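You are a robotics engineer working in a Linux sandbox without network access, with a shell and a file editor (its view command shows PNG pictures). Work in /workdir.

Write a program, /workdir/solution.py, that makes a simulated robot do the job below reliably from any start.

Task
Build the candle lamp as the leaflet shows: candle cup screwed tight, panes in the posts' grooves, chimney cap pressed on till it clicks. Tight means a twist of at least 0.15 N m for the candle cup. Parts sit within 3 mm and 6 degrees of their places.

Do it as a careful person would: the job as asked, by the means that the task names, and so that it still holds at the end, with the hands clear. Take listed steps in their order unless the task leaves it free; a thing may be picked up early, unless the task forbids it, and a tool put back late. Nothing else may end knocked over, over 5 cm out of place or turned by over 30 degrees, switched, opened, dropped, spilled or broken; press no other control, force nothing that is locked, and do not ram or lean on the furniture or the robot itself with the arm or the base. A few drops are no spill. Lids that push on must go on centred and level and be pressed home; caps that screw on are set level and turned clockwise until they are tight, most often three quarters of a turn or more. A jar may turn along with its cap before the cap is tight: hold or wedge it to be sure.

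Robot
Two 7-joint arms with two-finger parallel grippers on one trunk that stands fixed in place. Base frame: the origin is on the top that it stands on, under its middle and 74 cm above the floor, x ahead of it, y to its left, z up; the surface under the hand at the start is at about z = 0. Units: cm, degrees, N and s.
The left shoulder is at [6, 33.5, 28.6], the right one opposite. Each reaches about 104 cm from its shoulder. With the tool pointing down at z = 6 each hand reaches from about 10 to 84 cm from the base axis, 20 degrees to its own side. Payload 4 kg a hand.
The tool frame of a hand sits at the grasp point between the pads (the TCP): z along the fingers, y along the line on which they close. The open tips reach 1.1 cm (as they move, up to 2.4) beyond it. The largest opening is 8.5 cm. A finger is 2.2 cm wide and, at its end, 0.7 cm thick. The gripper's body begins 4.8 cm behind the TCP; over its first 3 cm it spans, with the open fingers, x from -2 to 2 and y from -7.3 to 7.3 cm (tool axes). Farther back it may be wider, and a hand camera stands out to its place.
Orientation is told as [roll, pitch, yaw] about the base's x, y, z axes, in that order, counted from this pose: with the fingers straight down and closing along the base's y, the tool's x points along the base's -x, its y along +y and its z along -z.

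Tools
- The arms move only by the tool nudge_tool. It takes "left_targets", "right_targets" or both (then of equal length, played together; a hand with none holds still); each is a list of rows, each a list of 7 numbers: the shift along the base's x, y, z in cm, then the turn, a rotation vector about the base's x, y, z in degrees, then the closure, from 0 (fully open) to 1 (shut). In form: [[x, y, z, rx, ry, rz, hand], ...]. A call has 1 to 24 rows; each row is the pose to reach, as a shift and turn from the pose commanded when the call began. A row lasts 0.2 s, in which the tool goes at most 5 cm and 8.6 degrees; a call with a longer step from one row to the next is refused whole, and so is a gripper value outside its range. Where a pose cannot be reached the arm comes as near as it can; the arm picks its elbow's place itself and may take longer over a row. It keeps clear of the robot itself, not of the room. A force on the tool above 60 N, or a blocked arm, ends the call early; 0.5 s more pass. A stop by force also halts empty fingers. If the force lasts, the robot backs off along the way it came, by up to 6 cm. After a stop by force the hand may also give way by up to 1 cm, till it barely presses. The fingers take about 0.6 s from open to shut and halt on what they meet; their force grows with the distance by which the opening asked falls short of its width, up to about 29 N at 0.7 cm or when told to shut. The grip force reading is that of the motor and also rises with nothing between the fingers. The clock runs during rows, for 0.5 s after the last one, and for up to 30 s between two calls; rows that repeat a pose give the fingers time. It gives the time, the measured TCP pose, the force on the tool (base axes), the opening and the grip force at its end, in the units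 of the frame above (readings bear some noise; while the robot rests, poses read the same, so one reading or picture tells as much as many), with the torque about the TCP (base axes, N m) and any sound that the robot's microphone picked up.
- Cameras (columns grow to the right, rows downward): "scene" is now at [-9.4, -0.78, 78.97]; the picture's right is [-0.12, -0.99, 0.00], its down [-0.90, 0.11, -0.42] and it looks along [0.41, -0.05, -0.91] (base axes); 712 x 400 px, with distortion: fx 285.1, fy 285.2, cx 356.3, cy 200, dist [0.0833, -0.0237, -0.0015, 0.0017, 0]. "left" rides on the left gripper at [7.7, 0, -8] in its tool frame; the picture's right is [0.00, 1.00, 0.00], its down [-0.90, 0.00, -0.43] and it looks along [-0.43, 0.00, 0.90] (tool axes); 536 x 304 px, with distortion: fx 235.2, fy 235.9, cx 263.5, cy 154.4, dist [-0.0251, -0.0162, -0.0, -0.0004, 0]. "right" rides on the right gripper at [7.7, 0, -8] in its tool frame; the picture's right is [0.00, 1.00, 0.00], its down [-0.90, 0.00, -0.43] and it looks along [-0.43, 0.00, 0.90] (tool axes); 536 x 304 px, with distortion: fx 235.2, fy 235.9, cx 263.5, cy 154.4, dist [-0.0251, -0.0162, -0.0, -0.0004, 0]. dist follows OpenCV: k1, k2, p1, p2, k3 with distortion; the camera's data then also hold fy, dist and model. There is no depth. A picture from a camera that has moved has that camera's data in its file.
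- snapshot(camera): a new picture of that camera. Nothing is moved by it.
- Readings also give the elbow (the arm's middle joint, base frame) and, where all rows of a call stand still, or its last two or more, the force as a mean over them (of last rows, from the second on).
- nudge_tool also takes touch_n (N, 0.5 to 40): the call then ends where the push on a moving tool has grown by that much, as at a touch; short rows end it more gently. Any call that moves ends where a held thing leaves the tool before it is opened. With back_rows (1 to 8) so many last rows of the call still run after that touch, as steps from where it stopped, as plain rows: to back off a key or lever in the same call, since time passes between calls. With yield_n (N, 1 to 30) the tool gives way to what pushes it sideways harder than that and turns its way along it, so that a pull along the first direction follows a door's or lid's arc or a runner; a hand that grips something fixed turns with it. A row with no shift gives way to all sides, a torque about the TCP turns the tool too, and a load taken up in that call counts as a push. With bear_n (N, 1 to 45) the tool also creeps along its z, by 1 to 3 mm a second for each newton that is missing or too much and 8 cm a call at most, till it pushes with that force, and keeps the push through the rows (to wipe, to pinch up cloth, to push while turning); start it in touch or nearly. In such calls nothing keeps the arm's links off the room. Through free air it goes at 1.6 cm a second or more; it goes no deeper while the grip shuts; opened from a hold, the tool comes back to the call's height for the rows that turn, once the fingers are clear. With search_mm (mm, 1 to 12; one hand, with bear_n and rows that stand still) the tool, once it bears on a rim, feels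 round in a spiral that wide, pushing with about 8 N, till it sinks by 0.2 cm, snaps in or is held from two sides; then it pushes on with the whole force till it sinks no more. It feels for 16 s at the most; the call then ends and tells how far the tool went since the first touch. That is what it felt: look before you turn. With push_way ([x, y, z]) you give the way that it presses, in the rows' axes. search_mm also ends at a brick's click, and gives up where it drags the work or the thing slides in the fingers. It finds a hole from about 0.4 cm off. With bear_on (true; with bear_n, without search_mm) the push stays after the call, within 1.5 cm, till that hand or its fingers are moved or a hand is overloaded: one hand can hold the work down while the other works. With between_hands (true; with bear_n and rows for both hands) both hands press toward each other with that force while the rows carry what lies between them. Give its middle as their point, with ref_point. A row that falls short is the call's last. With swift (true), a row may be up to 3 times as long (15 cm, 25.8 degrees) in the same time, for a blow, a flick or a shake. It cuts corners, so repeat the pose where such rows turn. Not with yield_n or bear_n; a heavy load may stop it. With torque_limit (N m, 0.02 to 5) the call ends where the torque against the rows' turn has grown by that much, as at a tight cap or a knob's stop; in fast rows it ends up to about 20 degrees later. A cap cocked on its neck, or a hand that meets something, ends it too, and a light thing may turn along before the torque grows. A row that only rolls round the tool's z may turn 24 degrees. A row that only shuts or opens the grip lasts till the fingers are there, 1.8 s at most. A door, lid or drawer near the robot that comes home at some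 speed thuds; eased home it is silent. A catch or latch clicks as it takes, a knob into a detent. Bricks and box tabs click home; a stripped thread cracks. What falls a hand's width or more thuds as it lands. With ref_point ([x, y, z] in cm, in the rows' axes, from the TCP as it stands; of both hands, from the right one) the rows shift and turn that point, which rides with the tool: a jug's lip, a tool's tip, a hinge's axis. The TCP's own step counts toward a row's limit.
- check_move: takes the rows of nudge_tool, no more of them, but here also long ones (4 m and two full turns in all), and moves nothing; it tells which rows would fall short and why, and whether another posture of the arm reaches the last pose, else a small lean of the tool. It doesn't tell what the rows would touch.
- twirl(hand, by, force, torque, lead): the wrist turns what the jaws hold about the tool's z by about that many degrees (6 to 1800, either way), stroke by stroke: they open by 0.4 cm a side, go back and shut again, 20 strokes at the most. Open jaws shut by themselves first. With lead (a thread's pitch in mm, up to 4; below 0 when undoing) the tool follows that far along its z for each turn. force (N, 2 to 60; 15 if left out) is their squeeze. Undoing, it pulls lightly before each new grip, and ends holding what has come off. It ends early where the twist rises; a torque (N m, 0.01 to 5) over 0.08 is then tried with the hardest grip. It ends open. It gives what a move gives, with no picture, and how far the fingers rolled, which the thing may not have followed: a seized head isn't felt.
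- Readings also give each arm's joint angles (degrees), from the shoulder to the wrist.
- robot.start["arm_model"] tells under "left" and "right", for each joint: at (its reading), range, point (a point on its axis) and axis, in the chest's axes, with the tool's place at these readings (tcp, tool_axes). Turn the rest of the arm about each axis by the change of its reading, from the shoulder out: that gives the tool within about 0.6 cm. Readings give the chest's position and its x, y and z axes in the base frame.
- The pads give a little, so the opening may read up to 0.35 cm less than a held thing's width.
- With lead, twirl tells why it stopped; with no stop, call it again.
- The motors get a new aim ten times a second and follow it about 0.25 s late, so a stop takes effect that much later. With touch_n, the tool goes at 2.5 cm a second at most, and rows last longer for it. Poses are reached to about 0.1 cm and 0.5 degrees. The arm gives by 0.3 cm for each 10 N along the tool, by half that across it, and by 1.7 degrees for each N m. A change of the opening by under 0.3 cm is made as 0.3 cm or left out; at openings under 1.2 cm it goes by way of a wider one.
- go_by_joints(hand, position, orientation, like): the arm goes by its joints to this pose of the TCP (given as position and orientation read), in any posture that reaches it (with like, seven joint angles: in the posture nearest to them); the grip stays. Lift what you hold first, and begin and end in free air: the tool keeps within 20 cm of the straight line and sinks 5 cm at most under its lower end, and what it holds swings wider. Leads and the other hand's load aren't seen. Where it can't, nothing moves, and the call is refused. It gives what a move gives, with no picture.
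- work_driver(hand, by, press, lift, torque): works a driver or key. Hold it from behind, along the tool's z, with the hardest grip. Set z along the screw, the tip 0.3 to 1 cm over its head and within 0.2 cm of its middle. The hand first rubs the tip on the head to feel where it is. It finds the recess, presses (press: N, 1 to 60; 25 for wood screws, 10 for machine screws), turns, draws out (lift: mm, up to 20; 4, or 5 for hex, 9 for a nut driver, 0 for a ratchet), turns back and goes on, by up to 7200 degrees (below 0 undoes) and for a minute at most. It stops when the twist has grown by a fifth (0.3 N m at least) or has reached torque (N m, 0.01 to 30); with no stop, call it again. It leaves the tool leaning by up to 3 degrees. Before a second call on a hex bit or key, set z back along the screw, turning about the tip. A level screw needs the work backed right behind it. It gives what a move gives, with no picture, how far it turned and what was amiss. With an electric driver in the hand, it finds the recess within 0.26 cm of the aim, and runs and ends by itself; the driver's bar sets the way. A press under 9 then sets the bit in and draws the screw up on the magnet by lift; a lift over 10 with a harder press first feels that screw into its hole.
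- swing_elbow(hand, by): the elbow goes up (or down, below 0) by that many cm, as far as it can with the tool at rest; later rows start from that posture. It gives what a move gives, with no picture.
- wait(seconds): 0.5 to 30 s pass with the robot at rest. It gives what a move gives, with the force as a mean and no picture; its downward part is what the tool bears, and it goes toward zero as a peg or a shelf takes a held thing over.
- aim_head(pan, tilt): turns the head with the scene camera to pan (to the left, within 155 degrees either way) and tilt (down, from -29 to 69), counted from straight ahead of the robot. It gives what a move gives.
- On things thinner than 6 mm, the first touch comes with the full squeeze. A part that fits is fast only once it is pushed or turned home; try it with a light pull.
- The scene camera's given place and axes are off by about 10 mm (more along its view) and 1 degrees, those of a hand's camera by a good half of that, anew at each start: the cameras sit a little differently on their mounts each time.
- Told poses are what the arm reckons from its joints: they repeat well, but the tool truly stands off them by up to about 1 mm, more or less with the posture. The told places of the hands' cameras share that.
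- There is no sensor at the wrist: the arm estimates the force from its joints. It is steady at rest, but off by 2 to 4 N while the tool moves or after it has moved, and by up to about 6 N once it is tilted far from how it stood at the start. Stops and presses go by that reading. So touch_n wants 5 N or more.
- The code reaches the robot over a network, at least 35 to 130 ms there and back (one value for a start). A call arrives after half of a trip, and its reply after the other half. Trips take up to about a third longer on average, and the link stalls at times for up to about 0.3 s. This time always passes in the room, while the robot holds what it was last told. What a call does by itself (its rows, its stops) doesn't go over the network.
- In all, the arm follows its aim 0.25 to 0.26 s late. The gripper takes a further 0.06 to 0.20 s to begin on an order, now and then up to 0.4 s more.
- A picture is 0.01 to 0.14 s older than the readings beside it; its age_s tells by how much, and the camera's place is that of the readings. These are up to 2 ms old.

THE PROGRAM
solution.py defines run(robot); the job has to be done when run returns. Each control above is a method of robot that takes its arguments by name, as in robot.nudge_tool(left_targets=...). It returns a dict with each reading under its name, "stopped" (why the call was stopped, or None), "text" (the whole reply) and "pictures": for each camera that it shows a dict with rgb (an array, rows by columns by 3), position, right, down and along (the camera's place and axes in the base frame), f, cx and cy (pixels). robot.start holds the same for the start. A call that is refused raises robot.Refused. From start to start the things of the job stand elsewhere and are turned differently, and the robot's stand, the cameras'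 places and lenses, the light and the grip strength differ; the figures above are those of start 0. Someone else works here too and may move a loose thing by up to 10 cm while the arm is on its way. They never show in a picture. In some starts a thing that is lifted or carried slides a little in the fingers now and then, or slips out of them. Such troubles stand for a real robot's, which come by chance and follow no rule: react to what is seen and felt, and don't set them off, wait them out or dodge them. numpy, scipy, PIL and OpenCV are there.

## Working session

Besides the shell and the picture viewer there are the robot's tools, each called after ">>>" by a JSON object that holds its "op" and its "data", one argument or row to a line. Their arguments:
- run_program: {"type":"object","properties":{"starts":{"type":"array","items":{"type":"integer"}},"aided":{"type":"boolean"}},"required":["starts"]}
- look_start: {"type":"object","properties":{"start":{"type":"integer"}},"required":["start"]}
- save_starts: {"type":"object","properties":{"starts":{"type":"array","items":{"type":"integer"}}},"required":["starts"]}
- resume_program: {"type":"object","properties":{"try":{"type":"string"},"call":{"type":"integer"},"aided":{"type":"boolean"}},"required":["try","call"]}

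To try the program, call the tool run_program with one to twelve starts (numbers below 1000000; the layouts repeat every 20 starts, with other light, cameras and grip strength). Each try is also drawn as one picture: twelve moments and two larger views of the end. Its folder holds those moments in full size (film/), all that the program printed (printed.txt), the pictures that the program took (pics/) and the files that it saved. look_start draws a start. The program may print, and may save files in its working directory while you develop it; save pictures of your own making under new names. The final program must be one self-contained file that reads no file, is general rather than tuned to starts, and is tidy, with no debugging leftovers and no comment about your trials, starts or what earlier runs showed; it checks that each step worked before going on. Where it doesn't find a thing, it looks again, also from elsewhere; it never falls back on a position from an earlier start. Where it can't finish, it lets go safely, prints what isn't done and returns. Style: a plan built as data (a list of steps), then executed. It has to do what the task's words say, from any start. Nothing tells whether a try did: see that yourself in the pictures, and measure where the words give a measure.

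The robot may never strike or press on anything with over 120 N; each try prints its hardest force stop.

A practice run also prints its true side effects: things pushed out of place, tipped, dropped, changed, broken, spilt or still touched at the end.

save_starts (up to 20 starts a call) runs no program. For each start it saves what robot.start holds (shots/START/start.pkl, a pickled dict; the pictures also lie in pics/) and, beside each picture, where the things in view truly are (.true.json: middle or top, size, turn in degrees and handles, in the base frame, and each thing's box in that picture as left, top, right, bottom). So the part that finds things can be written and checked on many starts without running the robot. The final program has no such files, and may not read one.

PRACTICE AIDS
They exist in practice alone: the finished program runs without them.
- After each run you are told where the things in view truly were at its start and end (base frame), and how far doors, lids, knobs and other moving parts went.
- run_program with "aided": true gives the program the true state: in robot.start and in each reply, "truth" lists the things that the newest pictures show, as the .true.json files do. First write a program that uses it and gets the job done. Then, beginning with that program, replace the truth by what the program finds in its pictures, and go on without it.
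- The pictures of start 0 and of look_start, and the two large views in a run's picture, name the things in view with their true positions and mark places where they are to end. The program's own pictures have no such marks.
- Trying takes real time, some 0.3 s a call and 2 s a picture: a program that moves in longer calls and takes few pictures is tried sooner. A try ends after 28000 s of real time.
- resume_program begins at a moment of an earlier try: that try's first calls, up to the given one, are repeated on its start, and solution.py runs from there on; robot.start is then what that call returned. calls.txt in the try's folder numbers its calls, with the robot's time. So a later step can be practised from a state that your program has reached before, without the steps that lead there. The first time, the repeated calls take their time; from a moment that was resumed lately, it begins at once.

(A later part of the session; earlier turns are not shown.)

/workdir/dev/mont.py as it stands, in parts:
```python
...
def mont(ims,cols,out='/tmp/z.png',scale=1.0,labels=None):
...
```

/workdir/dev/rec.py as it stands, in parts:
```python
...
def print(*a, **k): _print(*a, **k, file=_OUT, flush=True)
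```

```bash
cd /workdir; cat src/d_space.py; cat dev/rec.py; cat dev/s1.py; cat dev/vis0.py; cat dev/lay.py; cat dev/mont.py
```

```text
# ---------------------------------------------------------------- free space and travel

CELL = 0.5
MAP_X, MAP_Y = np.meshgrid(np.arange(-25, 75, CELL), np.arange(-100, 100, CELL), indexing='ij')


def body_heights():
    """The robot's own mast and arm columns as a height map."""
    heights = np.zeros(MAP_X.shape)
    heights[np.hypot(MAP_X - 1, MAP_Y) < 6.5] = 12
    heights[(MAP_X < 9) & (MAP_X > -12) & (np.abs(MAP_Y) < 3.5)] = 14
    pole = (MAP_X < 4) & (MAP_X > -12) & (np.abs(MAP_Y) < 2.5)
    heights[pole] = 14 + 5 * (4 - MAP_X[pole])
    for shoulder in SHOULDER.values():
        heights[np.hypot(MAP_X - shoulder[0], MAP_Y - shoulder[1]) < 5.2] = 36
    return heights


def hand_balls(opening):
    """Balls (x, y, z, radius) in the tool frame that cover fingers, gripper, camera and wrist."""
    y, tip = opening / 2, tip_length(opening)
    pivot = np.array([0, 5.2 + 0.08 * opening, -6.6 - 0.2 * opening, 1.6])
    knuckle = np.array([0, y + 2.1, tip - 5.5, 1.4])
    half = [(x, y + 0.35, tip - 0.4, 0.4) for x in (-0.7, 0, 0.7)]
    half += [(x, y + 0.68, tip - back, 0.7) for x in (-0.45, 0.45) for back in (1.3, 2.4, 3.6)]
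    half += [knuckle, (knuckle + pivot) / 2, pivot, (0, 1.6, -6.8, 2), (0, 2.2, -8.5, 2.1),
             (7.9, 1.2, -9.9, 1.9), (6.2, 2.5, -15.2, 2)]
    middle = [(-4.3, 0, -9.6, 1.9), (5.3, 0, -11.5, 1), (0, 0, -12, 4.2), (0, 0, -16, 4), (0, 0, -20, 4),
              (0, 0, -25, 4.6), (0, 0, -31, 5)]
    return np.vstack([half, np.array(half) * [1, -1, 1, 1], middle])


class Space:
    """Distances to what stands on the table, from a map of its heights."""

    def __init__(self, heights):
        heights = np.ceil(np.minimum(heights, 60) * 2) / 2
        heights = np.where(heights > 22, np.ceil(heights / 3) * 3, heights)
        self.levels = np.unique(heights[heights > 0])
        self.gaps = np.stack([cv2.distanceTransform((heights < level).astype(np.uint8), cv2.DIST_L2, 5)
                              for level in self.levels], -1) * CELL - CELL / 2

    def clearance(self, T, balls):
        """The smallest gap between the balls, riding with each tool pose, and anything on the table."""
        points = carry(T, balls[:, :3])
        i = np.clip(np.rint((points[..., 0] - MAP_X[0, 0]) / CELL).astype(int), 0, MAP_X.shape[0] - 1)
        j = np.clip(np.rint((points[..., 1] - MAP_Y[0, 0]) / CELL).astype(int), 0, MAP_X.shape[1] - 1)
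        beside, above = self.gaps[i, j], (points[..., 2:] - self.levels).astype(np.float32)
        gap = np.where(beside > 0, np.hypot(beside, np.maximum(above, 0)), np.maximum(above, -1)).min(-1)
        gap = np.where(balls[:, 3] > 1, np.minimum(gap, points[..., 2]), gap)
        return (gap - balls[:, 3]).min(-1)


def routes(start, goal, height, side):
    """Ways from start to goal that rise to this height, cross over and come down."""
    up = shifted(start, dz=max(0.0, height - start[2, 3]))
    over = shifted(goal, dz=max(0.0, height - goal[2, 3]))
    first = between(start, up) + [up] if up[2, 3] > start[2, 3] + 0.5 else []
    last = [over] + between(over, goal) if over[2, 3] > goal[2, 3] + 0.5 else []
    up, over = (up if first else start), (over if last else goal)
    chord = (over - up)[:2, 3]
    across = unit(np.array([-chord[1], chord[0]]))
    for laps in (0, -1, 1):
        for bulge in (0, 7, -7, 15, -15) if norm(chord) > 12 else (0,):
            middle = np.array(between(up, over, 4.8 / (1 + 3.2 * abs(bulge) / max(norm(chord), 1)), yaw_laps=laps))
            share = np.arange(1, len(middle) + 1) / len(middle)
            middle[:, :2, 3] += bulge * np.sin(np.pi * share)[:, None] * across
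            yield np.array(first + list(middle) + last), len(first), len(first) + len(middle)


def best_route(arm, goal, space, balls):
    """The shortest of the ways that keep clear of everything and within the joints' limits, and its fault."""
    best = (np.inf, None)
    ends = min(space.clearance(np.array([arm.aim, goal]), balls).min(), 2.0)
    lowest = min(arm.aim[2, 3], goal[2, 3])
    for height in np.arange(lowest, max(arm.aim[2, 3], goal[2, 3], 42) + 1, 3.0):
        for path, begin, end in routes(arm.aim, goal, height, arm.side):
            if len(path) * 0.02 > best[0]:
                continue
            rolls = np.r_[arm.joints[6], posture(arm.side, path)[0][:, 6]]
            slack = joint_slack(arm.side, path).min() - (np.abs(np.diff(rolls)).max() > 120) * 5
            gaps = space.clearance(path, balls)
            wanted = np.full(len(path), ends - 0.1)
            wanted[begin:end - 1] = 2.5
            fault = max(0.0, (wanted - gaps).max()) + 3 * max(0.0, -slack)
            cost = fault + len(path) * 0.02
            if cost < best[0]:
                best = (cost, path, gaps.min(), slack)
    return best[1:]


def make_room(other, arm, path, space):
    """Moves the other arm to its own side if this path comes near it."""
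    busy = links(arm.side, path[::2]).reshape(-1, 3)

    def distance(T):
        return norm(links(other.side, T)[..., None, :] - busy).min((-1, -2))

    if distance(other.aim) > 22:
        return
    outward = 1 if other.side == 'left' else -1
    bearing = outward * np.arange(10, 131, 15.0)
    x, y, _ = SHOULDER[other.side]
    spots = pose(x + 30 * np.cos(np.radians(bearing)), y + 30 * np.sin(np.radians(bearing)), 38, bearing + 180) @ DOWN
    merit = np.minimum(distance(spots), 30) - 0.02 * np.abs(bearing)
    if merit.max() > distance(other.aim) + 2:
        travel(other, spots[merit.argmax()], space)


def travel(arm, goal, space, other=None, load=None):
    """Takes the tool to the goal through free air; load is balls that cover what it holds."""
    balls = hand_balls(max(arm.opening, arm.width))
    balls = balls if load is None else np.vstack([balls, load])
    path, _, slack = best_route(arm, goal, space, balls)
    if other is not None:
        make_room(other, arm, path, space)
    if slack > -0.3:
        ended = arm.play(list(path) + [goal])
        if ended is None:
            return
        if ended == 'stop':
            raise Trouble('the %s arm was stopped on its way' % arm.side)
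    height = 27 - min(0.0, (carry(arm.aim, balls[:, :3])[:, 2] - arm.aim[2, 3]).min())
    arm.rise(max(0.0, height - arm.aim[2, 3]))
    for above in (height, height - 4, height - 8):
        if arm.jump(shifted(goal, dz=max(0.0, above - goal[2, 3]))) and arm.move(goal, settle=1) is None:
            return
    raise Trouble('the %s arm cannot get there' % arm.side)


# ---- development only
import pickle, time, sys
np.set_printoptions(precision=2, suppress=True, linewidth=220)
class Recorder:
    def __init__(s, robot):
        s._r = robot; s.start = robot.start; s.Refused = robot.Refused; s.log = []; s.last = dict(robot.start); s.tag = ''; s.truth = robot.start.get('truth')
        s.log.append(dict(kind='start', reply=s._pack(robot.start)))
    def _pack(s, rep):
        rep = dict(rep)
        if rep.get('pictures'):
            rep['pictures'] = {k: dict(v, rgb=cv2.imencode('.png', v['rgb'])[1]) for k, v in rep['pictures'].items()}
        rep.pop('text', None); rep.pop('arm_model', None)
        return rep
    def __getattr__(s, name):
        f = getattr(s._r, name)
        def call(**kw):
            rep = f(**kw)
            if name != 'snapshot' and name != 'check_move': s.last = rep
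            if rep.get('truth'): s.truth = rep['truth']
            s.log.append(dict(kind=name, args=kw, reply=s._pack(rep), tag=s.tag, t=s.last.get('t')))
            for k in rep:
                if 'out of reach' in k: print('   [short]', len(s.log) - 1, k[:5], rep[k])
            if rep.get('stopped') and "row's line" not in rep['stopped']: print('   [stop]', len(s.log) - 1, rep['stopped'])
            if rep.get('heard'): print('   [heard]', len(s.log) - 1, rep['heard'])
            if name == 'go_by_joints': print('   [jump]', len(s.log) - 1, kw['hand'], np.array(kw['position']))
            return rep
        return call
    def save(s): pickle.dump(s.log, open('log.pkl', 'wb'))
_OUT = open('out.txt', 'w'); _print = print
def print(*a, **k): _print(*a, **k, file=_OUT, flush=True)
def survey_poses(centre):
    spots=[(0,0,-110),(0,0,0),(0,0,110),(-11,13,100),(-8,30,0),(12,24,-100),(14,4,-20)]
    for side,sg in (('left',1),('right',-1)):
        sh=SHOULDER[side]
        for dx,dy,roll in spots:
            p=np.array([centre[0]+dx,centre[1]+sg*dy])-sh[:2]; r=np.clip(norm(p),20,58); 
            if norm(p)>r+14 and (dx,dy)!=(0,0): continue
            p=sh[:2]+unit(p)*r; az=np.degrees(np.arctan2(p[1]-sh[1],p[0]-sh[0]))
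            yield side,pose(p[0],p[1],30,az+180+sg*roll)@DOWN
def run(robot):
    R=Recorder(robot)
    try:
        arms={s:Arm(R,s) for s in SHOULDER}; space=Space(body_heights())
        T=[t['centre'][:2] for t in R.truth if t['name'] in('grooved post','amber pane')]
        c=np.array([29,np.mean(T,0)[1]])
        for side,G in survey_poses(c):
            a=arms[side]; a.opening=0.; t=time.process_time()
            travel(a,G,space,arms['left' if side=='right' else 'right']); R.snapshot(camera=side)
            print(side,G[:3,3],unpose(a.at@DOWN)-unpose(G@DOWN),a.joints,posture(side,G)[0],R.last['t'],round(time.process_time()-t,2))
    finally: R.save()
import numpy as np, cv2, pickle
from scipy.spatial.transform import Rotation as Rot
from scipy.optimize import least_squares
np.set_printoptions(precision=3,suppress=True,linewidth=200)
def Rz(a): return Rot.from_euler('z',a,degrees=True).as_matrix()
class View:
    def __init__(s,pic):
        s.rgb=pic['rgb']; s.C0=np.array(pic['position'],float); M=np.array([pic['right'],pic['down'],pic['along']],float).T
        u,_,vt=np.linalg.svd(M); s.R0=u@vt; s.pic=pic; s.set(np.zeros(6))
        s.im=s.rgb.astype(np.float32)
    def set(s,c):
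        s.C=s.C0+s.R0@c[:3]; s.R=s.R0@Rot.from_rotvec(c[3:],degrees=True).as_matrix()
    def proj(s,P):
        q=(np.asarray(P,float)-s.C)@s.R; x=q[...,0]/q[...,2]; y=q[...,1]/q[...,2]; p=s.pic; k1,k2,p1,p2,k3=p['dist']
        r=x*x+y*y; f=1+r*(k1+r*(k2+r*k3))
        return np.stack([p['f']*(x*f+2*p1*x*y+p2*(r+2*x*x))+p['cx'],p['fy']*(y*f+p1*(r+2*y*y)+2*p2*x*y)+p['cy']],-1)
    def sample(s,uv):
        sh=uv.shape[:-1]; m=uv.reshape(-1,sh[-1],2).astype(np.float32)
        return cv2.remap(s.im,m[...,0],m[...,1],cv2.INTER_CUBIC).reshape(*sh,3)
    def plane(s,o,ex,ey,w,h,res):
        a=np.arange(-w/2,w/2,res);b=np.arange(-h/2,h/2,res)
        P=np.array(o)+a[None,:,None]*np.array(ex)+b[:,None,None]*np.array(ey)
        return s.sample(s.proj(P)).clip(0,255).astype(np.uint8)
def seg(a,b,n,t=.12):
    a=np.array(a,float);b=np.array(b,float);k=np.linspace(t,1-t,n)[:,None]
    return np.hstack([a+(b-a)*k,np.tile((b-a)/np.linalg.norm(b-a),(n,1))])
def square(cx,cy,h,z,n,t=.15):
    c=[(cx+h,cy+h,z),(cx-h,cy+h,z),(cx-h,cy-h,z),(cx+h,cy-h,z)]
    return np.vstack([seg(c[i],c[(i+1)%4],n,t) for i in range(4)])
def circle(r,z,n):
    a=np.arange(n)*2*np.pi/n
    return np.c_[r*np.cos(a),r*np.sin(a),np.full(n,z),-np.sin(a),np.cos(a),0*a]
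def place(E,x,y,yaw,z=0):
    R=Rz(yaw); return np.hstack([E[:,:3]@R.T+[x,y,z],E[:,3:]@R.T])
def find(v,E,k):
    uv=v.proj(E[:,:3]); t=v.proj(E[:,:3]+.01*E[:,3:])-uv; t/=np.linalg.norm(t,axis=1)[:,None]; n=np.c_[-t[:,1],t[:,0]]
    s=np.arange(-k-1,k+1.01,.25)
    pr=sum(v.sample(uv[:,None]+s[None,:,None]*n[:,None]+d*t[:,None]) for d in (-1,0,1))/3
    g=np.linalg.norm(pr[:,4:]-pr[:,:-4],axis=2); s=s[2:-2]
    i=(g*np.exp(-.5*(s/(k*1.0))**2))[:,1:-1].argmax(1)+1; r=np.arange(len(g))
    for _ in range(2):
        i=np.clip(i+(g[r,i+1]>g[r,i]).astype(int)-(g[r,i-1]>g[r,i]),1,g.shape[1]-2)
    a,b,c=g[r,i-1],g[r,i],g[r,i+1]; d=s[i]+.25*np.clip(.5*(a-c)/np.minimum(a-2*b+c,-1e-6),-1,1)
    ok=(b>6)&(uv[:,0]>5)&(uv[:,0]<530)&(uv[:,1]>5)&(uv[:,1]<298)
    return uv+d[:,None]*n,n,ok
def fit(views,model,x0,sig,ks=(8,5,3,2,1.5,1.5)):
    x=np.array(x0,float); x0=x.copy(); sig=np.array(sig,float)
    for k in ks:
        ob=[]
        for v in views: E=model(x,v); ob.append(find(v,E,k))
        def res(x):
            out=[]
            for v,(uv,n,ok) in zip(views,ob):
                E=model(x,v); out.append((((v.proj(E[:,:3])-uv)*n).sum(1))[ok])
            return np.concatenate(out+[(x-x0)/sig*.3])
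        r=least_squares(res,x,loss='cauchy',f_scale=max(.3,k/5),diff_step=None); x=r.x
    print('med res',np.median(np.abs(r.fun)),len(r.fun))
    return x
def draw(v,E,scale=4,pad=15):
    uv=v.proj(E[:,:3]); lo=np.maximum(uv.min(0)-pad,0).astype(int); hi=(uv.max(0)+pad).astype(int)
    im=cv2.resize(np.ascontiguousarray(v.rgb[lo[1]:hi[1],lo[0]:hi[0]]),None,fx=scale,fy=scale,interpolation=cv2.INTER_CUBIC)
    for p in uv: cv2.circle(im,tuple(((p-lo+.5)*scale*16-8).astype(int)),12,(0,255,255),-1,cv2.LINE_AA,4)
    return im
import json,glob,numpy as np
def layout(s):
    T=[]
    for c in ('scene','left','right'):
        for t in json.load(open(f'/workdir/shots/{s}/pics/000_{c}.true.json'))['things']:
            if not any(t['name']==u['name'] and t['centre']==u['centre'] for u in T): T.append(t)
    return T
if __name__=='__main__':
    for s in range(20):
        T=layout(s); o=f'{s:2d} '
        for n in ('lamp foot','drip dish','candle cup','lamp candle','top frame','lamp roof','chimney cap'):
            t=[x for x in T if n in x['name']]
            o+=f"{n.split()[-1]}({t[0]['centre'][0]:.0f},{t[0]['centre'][1]:.0f}"+(f",{t[0]['yaw']:.0f}" if n in('lamp foot','top frame','lamp roof') else '')+") " if t else f'{n}(?) '
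        for n in ('post','pane'):
            t=[x for x in T if x['name'].endswith(n) and ('grooved' in x['name'] or 'amber' in x['name'])]
            o+=n+' '+' '.join(f"({x['centre'][0]:.0f},{x['centre'][1]:.0f})" for x in t)+(f" y{t[0]['yaw']:.0f} " if t else '')
        print(o)
        print('      other',[(x['name'],x['centre'][:2]) for x in T if not any(n in x['name'] for n in ('lamp','drip dish','candle cup','chimney cap','grooved','amber'))])
import pickle,cv2,numpy as np,sys
from PIL import Image
def mont(ims,cols,out='/tmp/z.png',scale=1.0,labels=None):
    ims=[cv2.resize(np.ascontiguousarray(i),None,fx=scale,fy=scale,interpolation=cv2.INTER_CUBIC) for i in ims]
    h=max(i.shape[0] for i in ims); w=max(i.shape[1] for i in ims)
    rows=(len(ims)+cols-1)//cols
    g=np.zeros((rows*h,cols*w,3),np.uint8)
    for k,i in enumerate(ims):
        if i.ndim==2: i=np.dstack([i]*3)
        if labels: cv2.putText(i,str(labels[k]),(3,14),cv2.FONT_HERSHEY_SIMPLEX,.5,(0,255,255),1)
        g[k//cols*h:k//cols*h+i.shape[0],k%cols*w:k%cols*w+i.shape[1]]=i
    Image.fromarray(g).save(out)
if __name__=='__main__':
    d=pickle.load(open(sys.argv[1],'rb'))
    names=sys.argv[4:] or list(d)
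    mont([d[n][0]['rgb'] for n in names],int(sys.argv[2]),scale=float(sys.argv[3]),labels=names)
```

```bash
cd /workdir; ls runs; ls runs/017_start1; cat runs/017_start1/out.txt; python3 - <<'E'
import pickle
L=pickle.load(open('runs/017_start1/log.pkl','rb'))
for i,e in enumerate(L[:8]): print(i,e['kind'],list(e['reply'].keys()), list(e['reply'].get('pictures',{}).keys()))
for t in L[0]['reply']['truth']: print(t)
p=L[0]['reply']['pictures']['scene']; print({k:v for k,v in p.items() if k!='rgb'})
E
```

```text
002_start6
003_start6
004_start6
005_start1
006_start1
007_start3
008_start3
009_start3
010_start1
011_start1
012_start1
013_start1
014_start1
015_start1
016_start0
016_start10
016_start19
017_start0
017_start1
017_start10
017_start11
017_start13
017_start19
017_start2
017_start3
017_start4
017_start5
017_start6
017_start7
calls.txt
film
film.png
log.pkl
out.txt
pics
printed.txt
solution.py
left [29.    1.73 30.  ] [-0.02 -0.03 -0.03 -0.2  -0.1   0.2 ] [ 95.4  15.6  54.3  95.7 -12.8  75.5 125.4] [ 32.66  13.58 -27.21  93.76   6.41  74.21 103.14] 16.1 0.2
left [29.    1.73 30.  ] [ 0.02 -0.02  0.    0.    0.    0.  ] [109.5  27.3  84.1  96.1 -27.4  81.9  32.1] [ 32.66  13.58 -27.21  93.76   6.41  74.21  -6.86] 19.9 0.04
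left [29.    1.73 30.  ] [ 0.05  0.01  0.01 -0.1   0.2   0.1 ] [107.   49.  109.4  96.  -46.2 100.1 -55.2] [  32.66   13.58  -27.21   93.76    6.41   74.21 -116.86] 23.6 0.03
left [18.   14.73 30.  ] [ 0.07  0.    0.04  0.02 -0.1   0.2 ] [ 113.3  -18.6   40.9  118.9   12.5   75.5 -119.6] [  86.14  -11.88   22.56  117.36    4.72   73.68 -107.93] 27.5 0.05
left [25.86 31.15 30.  ] [-0.02 -0.04 -0.05  0.05 -0.2   0.  ] [117.8 -51.8  42.7 120.8  32.7 100.4 -74.8] [ 29.5  -14.97  16.46 119.74   4.35  74.68  -7.97] 29.6 0.04
left [41.   25.73 30.  ] [ 0.01 -0.04 -0.01  0.12  0.1   0.1 ] [140.6 -58.   62.2 100.7  51.5 106.9  37. ] [-19.5    9.7  -37.8   99.28   6.2   73.12  92.81] 33.2 0.05
left [43.    5.72 30.  ] [ 0.01 -0.01  0.    0.09 -0.1  -0.1 ] [171.9 -42.9  95.9  82.8  42.7  91.4 -15.8] [ 25.31  22.38 -17.43  80.68   6.7   77.95  13.99] 35.5 0.05
right [29.    1.73 30.  ] [ 0.    0.01  0.02  0.14  0.   -0.2 ] [ 49.9  16.1  -8.6  89.    2.6  75.3 108.1] [ 40.54  17.05 -22.1   88.75   6.54  75.48 103.46] 44.1 0.09
right [29.    1.73 30.  ] [ 0.    0.04  0.01  0.04  0.1  -0.3 ] [63.1 15.4  9.3 89.8 -2.9 74.8  3.5] [ 40.54  17.05 -22.1   88.75   6.54  75.48  -6.54] 47.9 0.03
right [29.    1.73 30.  ] [ 0.    0.03 -0.01  0.14  0.1  -0.2 ] [  77.1   16.1   27.6   90.4   -7.5   75.2 -101.6] [  40.54   17.05  -22.1    88.75    6.54   75.48 -116.54] 51.8 0.03
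right [ 18.   -11.27  30.  ] [ 0.04 -0.02  0.   -0.03 -0.2  -0.2 ] [  83.3   -8.3   19.5  115.2    2.8   72.5 -103.2] [ 104.04   -8.3    36.37  113.96    5.14   72.81 -107.85] 53.6 0.04
right [ 24.89 -26.92  30.  ] [ 0.   -0.01  0.01 -0.   -0.2   0.1 ] [ 93.2 -28.7  45.  120.9  20.   81.1 -36.1] [ 41.96 -14.97  16.46 119.74   4.35  74.68  -7.97] 56.0 0.05
right [ 41.   -22.27  30.  ] [-0.03  0.02  0.03  0.12  0.1   0.1 ] [142.  -50.4  70.4  99.6  47.2  98.4  45.9] [-10.67  10.71 -34.22  97.85   6.26  73.36  92.9 ] 59.3 0.05
   [short] 32 right row 7 (row 7: joint 1 at its end (1 is at the shoulder); short by 1.3 cm and 4.0 degrees)
   [jump] 34 right [43.   -2.28 30.  ]
right [43.   -2.28 30.  ] [ 0.02  0.03 -0.04  0.04  0.    0.3 ] [ 30.3  25.2 -15.1  76.4   6.8  79.2  14.9] [ 30.3   25.22 -15.76  76.18   6.76  79.51  14.3 ] 70.7 0.06
0 start ['stopped', 't', 'left_position', 'left_orientation', 'left_contact_force', 'left_wrist_torque', 'left_grip_width', 'left_finger_force', 'left_joint angles', 'left_elbow', 'right_position', 'right_orientation', 'right_contact_force', 'right_wrist_torque', 'right_grip_width', 'right_finger_force', 'right_joint angles', 'right_elbow', 'chest position', 'chest axes', 'head pan, tilt', 'truth', 'pictures'] ['scene', 'right', 'left']
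1 nudge_tool ['stopped', 't', 'left_position', 'left_orientation', 'left_contact_force', 'left_wrist_torque', 'left_grip_width', 'left_finger_force', 'left_joint angles', 'left_elbow', 'right_position', 'right_orientation', 'right_contact_force', 'right_wrist_torque', 'right_grip_width', 'right_finger_force', 'right_joint angles', 'right_elbow', "right joints allow a turn about the tool's z of", 'chest position', 'chest axes', 'head pan, tilt', 'truth', 'pictures'] []
2 nudge_tool ['stopped', 't', 'left_position', 'left_orientation', 'left_contact_force', 'left_wrist_torque', 'left_grip_width', 'left_finger_force', 'left_joint angles', 'left_elbow', 'right_position', 'right_orientation', 'right_contact_force', 'right_wrist_torque', 'right_grip_width', 'right_finger_force', 'right_joint angles', 'right_elbow', "right joints allow a turn about the tool's z of", 'chest position', 'chest axes', 'head pan, tilt', 'truth', 'pictures'] []
3 nudge_tool ['stopped', 't', 'left_position', 'left_orientation', 'left_contact_force', 'left_wrist_torque', 'left_grip_width', 'left_finger_force', 'left_joint angles', 'left_elbow', 'right_position', 'right_orientation', 'right_contact_force', 'right_wrist_torque', 'right_grip_width', 'right_finger_force', 'right_joint angles', 'right_elbow', "left joints allow a turn about the tool's z of", 'chest position', 'chest axes', 'head pan, tilt', 'truth', 'pictures'] []
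4 nudge_tool ['stopped', 't', 'left_position', 'left_orientation', 'left_contact_force', 'left_wrist_torque', 'left_grip_width', 'left_finger_force', 'left_joint angles', 'left_elbow', 'right_position', 'right_orientation', 'right_contact_force', 'right_wrist_torque', 'right_grip_width', 'right_finger_force', 'right_joint angles', 'right_elbow', "left joints allow a turn about the tool's z of", 'chest position', 'chest axes', 'head pan, tilt', 'truth', 'pictures'] []
5 snapshot ['stopped', 'taken', 'truth', 'pictures'] ['left']
6 nudge_tool ['stopped', 't', 'left_position', 'left_orientation', 'left_contact_force', 'left_wrist_torque', 'left_grip_width', 'left_finger_force', 'left_joint angles', 'left_elbow', 'right_position', 'right_orientation', 'right_contact_force', 'right_wrist_torque', 'right_grip_width', 'right_finger_force', 'right_joint angles', 'right_elbow', "left joints allow a turn about the tool's z of", 'chest position', 'chest axes', 'head pan, tilt', 'truth', 'pictures'] []
7 snapshot ['stopped', 'taken', 'truth', 'pictures'] ['left']
{'name': 'lamp foot', 'centre': [29.5, 0.6, 1.7], 'size': [11.4, 11.4, 3.3], 'yaw': -90.0, 'tilt': 0, 'foot_top_z': [0.0, 3.3]}
{'name': 'drip dish', 'centre': [43.1, 9.2, 0.5], 'size': [4.5, 4.5, 0.9], 'yaw': -94.0, 'tilt': 0, 'foot_top_z': [0.0, 0.9]}
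{'name': 'lamp candle', 'centre': [42.7, 1.4, 2.5], 'size': [2.0, 2.0, 5.0], 'yaw': 77.0, 'tilt': 0, 'foot_top_z': [0.0, 5.0]}
{'name': 'grooved post', 'centre': [18.2, 12.5, 8.2], 'size': [1.8, 1.8, 13.7], 'yaw': 92.0, 'tilt': 0, 'foot_top_z': [1.3, 15.0]}
{'name': 'grooved post', 'centre': [23.1, 16.7, 8.2], 'size': [1.8, 1.8, 13.7], 'yaw': -178.0, 'tilt': 0, 'foot_top_z': [1.3, 15.0]}
{'name': 'grooved post', 'centre': [28.2, 12.8, 8.2], 'size': [1.8, 1.8, 13.7], 'yaw': 92.0, 'tilt': 0, 'foot_top_z': [1.3, 15.0]}
{'name': 'grooved post', 'centre': [33.1, 17.0, 8.2], 'size': [1.8, 1.8, 13.7], 'yaw': 92.0, 'tilt': 0, 'foot_top_z': [1.3, 15.0]}
{'name': 'amber pane', 'centre': [23.9, -11.3, 6.9], 'size': [7.1, 0.3, 11.3], 'yaw': -90.0, 'tilt': 1, 'foot_top_z': [1.2, 12.5]}
{'name': 'amber pane', 'centre': [29.1, -11.3, 6.9], 'size': [7.1, 0.3, 11.3], 'yaw': -90.0, 'tilt': 1, 'foot_top_z': [1.2, 12.5]}
{'name': 'amber pane', 'centre': [33.9, -11.3, 6.9], 'size': [7.1, 0.3, 11.3], 'yaw': -90.0, 'tilt': 1, 'foot_top_z': [1.2, 12.5]}
{'name': 'amber pane', 'centre': [38.9, -11.3, 6.9], 'size': [7.1, 0.3, 11.3], 'yaw': -90.0, 'tilt': 1, 'foot_top_z': [1.2, 12.5]}
{'name': 'lamp top frame', 'centre': [9.3, -12.1, 0.6], 'size': [11.4, 11.4, 1.2], 'yaw': 80.0, 'tilt': 0, 'foot_top_z': [0.0, 1.2]}
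{'name': 'lamp roof', 'centre': [39.9, 27.6, 3.3], 'size': [12.4, 12.4, 6.6], 'yaw': 179.0, 'tilt': 0, 'foot_top_z': [0.0, 6.6]}
{'name': 'candle cup', 'centre': [45.1, -9.6, 1.5], 'size': [2.7, 2.7, 3.0], 'yaw': 118.0, 'tilt': 0, 'foot_top_z': [0.0, 3.0]}
{'name': 'chimney cap', 'centre': [12.9, -0.3, 1.1], 'size': [4.4, 4.4, 2.1], 'yaw': -134.0, 'tilt': 0, 'foot_top_z': [0.0, 2.1]}
{'name': 'fondue leaflet', 'centre': [49.5, 58.0, 13.3], 'size': [42.0, 19.3, 26.5], 'yaw': -90.0, 'tilt': 0, 'foot_top_z': [0.0, 26.5]}
{'position': array([-8.87, -1.08, 79.44]), 'right': array([-0.1504, -0.9886,  0.    ]), 'down': array([-0.8687,  0.1322, -0.4773]), 'along': array([ 0.4719, -0.0718, -0.8787]), 'f': 241.2, 'cx': 356.3, 'cy': 200.0, 'fy': 241.2, 'dist': array([ 0.0833, -0.0237, -0.0015,  0.0017,  0.    ]), 'model': 'radial', 'age_s': 0.137}
```

View /workdir/start0/pics/000_scene.png

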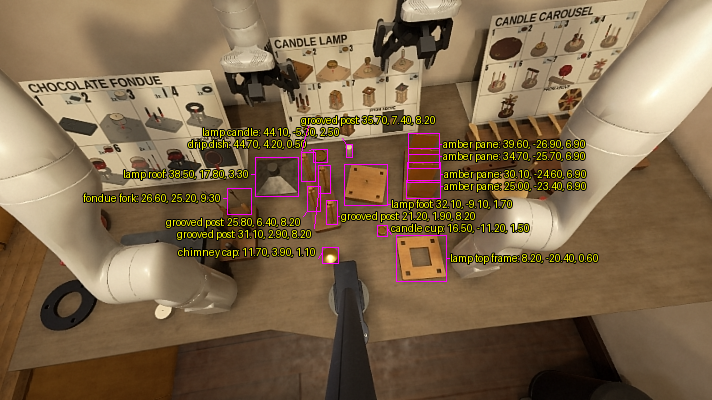

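```bash
cd /workdir; cat > dev/data.py <<'E'
import pickle, cv2, numpy as np, glob, json, sys
sys.path.insert(0,'/workdir/dev')
from mont import mont
from lay import layout
def unpack(p):
    p=dict(p); p['rgb']=cv2.imdecode(p['rgb'],1); return p
def load(run):
    L=pickle.load(open(f'/workdir/runs/{run}/log.pkl','rb'))
    return L
def pics(L):
    out=[]; last=L[0]['reply']
    for i,e in enumerate(L):
        r=e['reply']
        if 'left_position' in r: last=r
        for k,p in (r.get('pictures') or {}).items():
            out.append(dict(cam=k,pic=unpack(p),state=last,truth=r.get('truth'),i=i,tag=e.get('tag')))
    return out
E
python3 - <<'E'
import sys; sys.path.insert(0,'/workdir/dev')
from data import *
P=pics(load('017_start1'))
mont([p['pic']['rgb'] for p in P if p['cam']!='scene'][2:14],3,scale=1.0,labels=list(range(12)))
E
```

```text
(no output)
```

View /tmp/z.png

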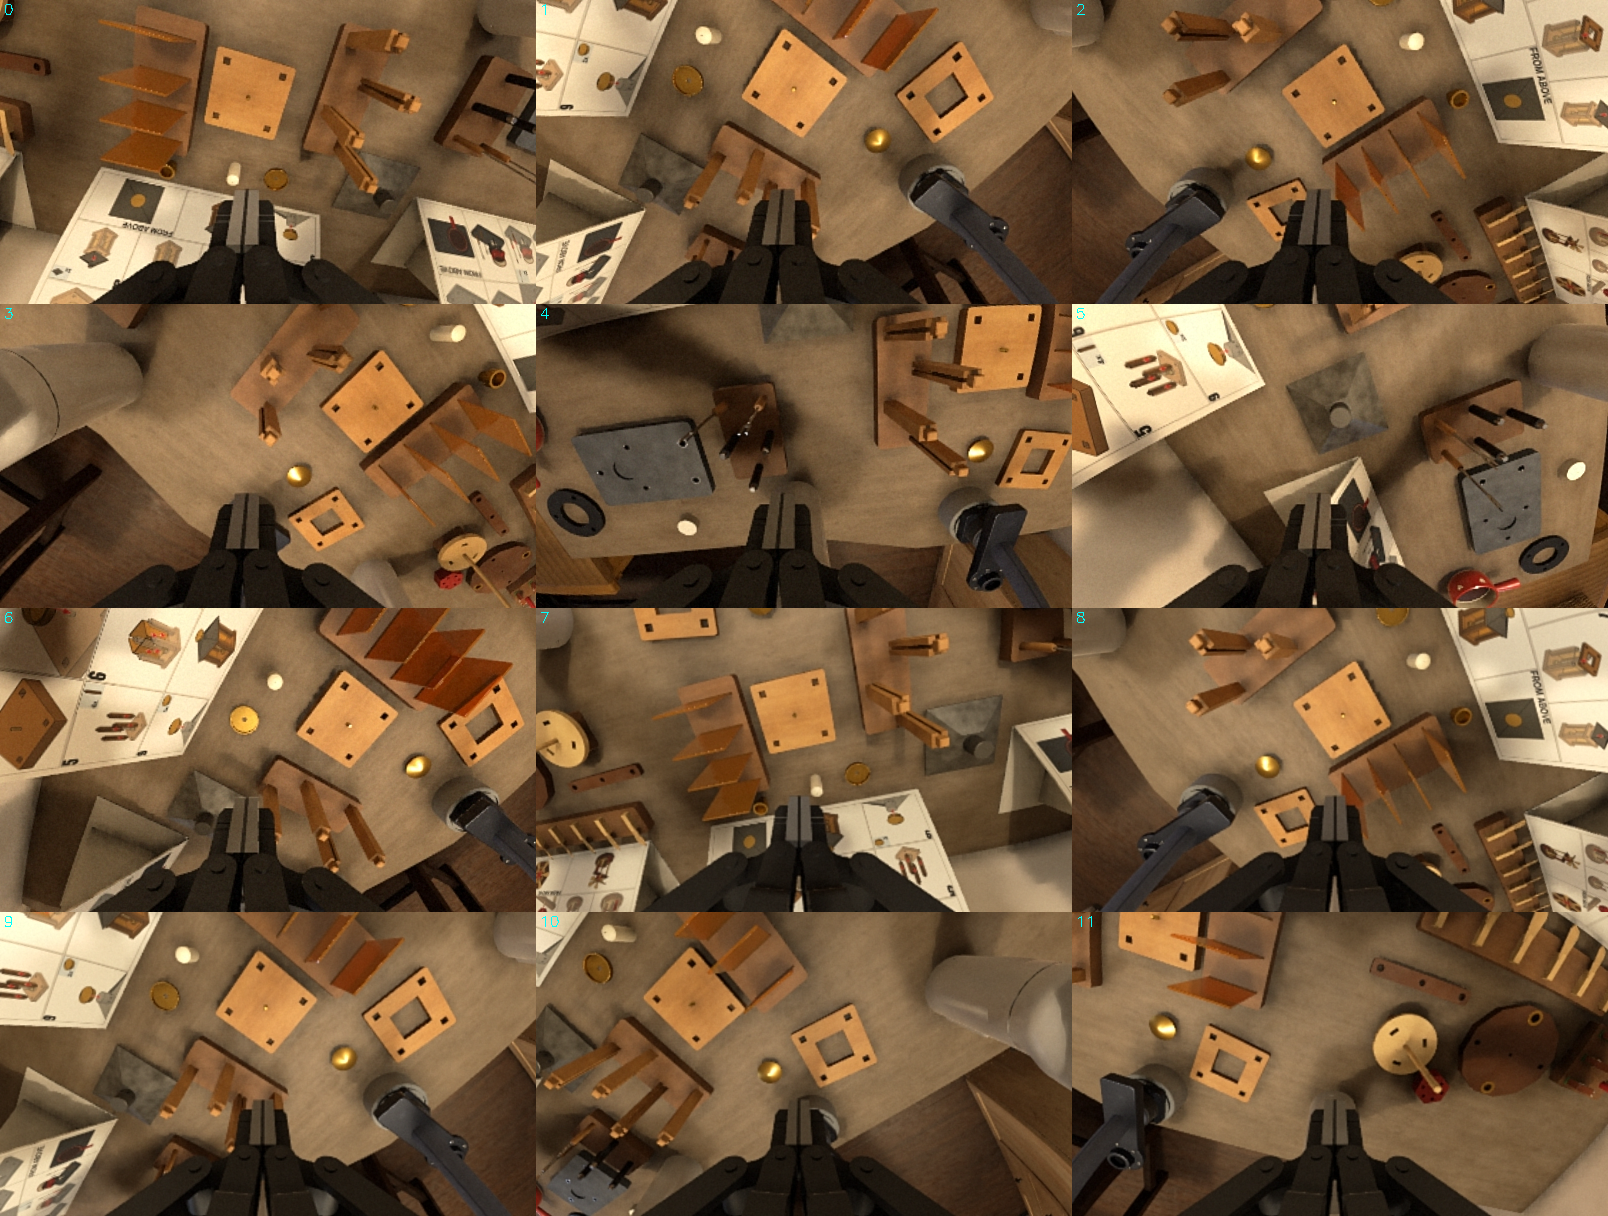

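```bash
cd /workdir; python3 - <<'E'
import sys; sys.path.insert(0,'/workdir/dev')
from data import *
ims=[];lab=[]
for s in (0,2,3,4,5,6,7,10,11,13,19,1):
    P=pics(load(f'017_start{s}'))
    H=[p for p in P if p['i']>0]
    ims.append(H[1]['pic']['rgb']); lab.append(s)
mont(ims,3,scale=1.0,labels=lab)
ims=[];lab=[]
for s in (0,2,4,5,6,7,10,11,13,19):
    P=pics(load(f'017_start{s}'))
    ims.append([p for p in P if p['cam']=='scene'][0]['pic']['rgb']); lab.append(s)
mont(ims,2,'/tmp/z2.png',scale=1.0,labels=lab)
E
```

```text
(no output)
```

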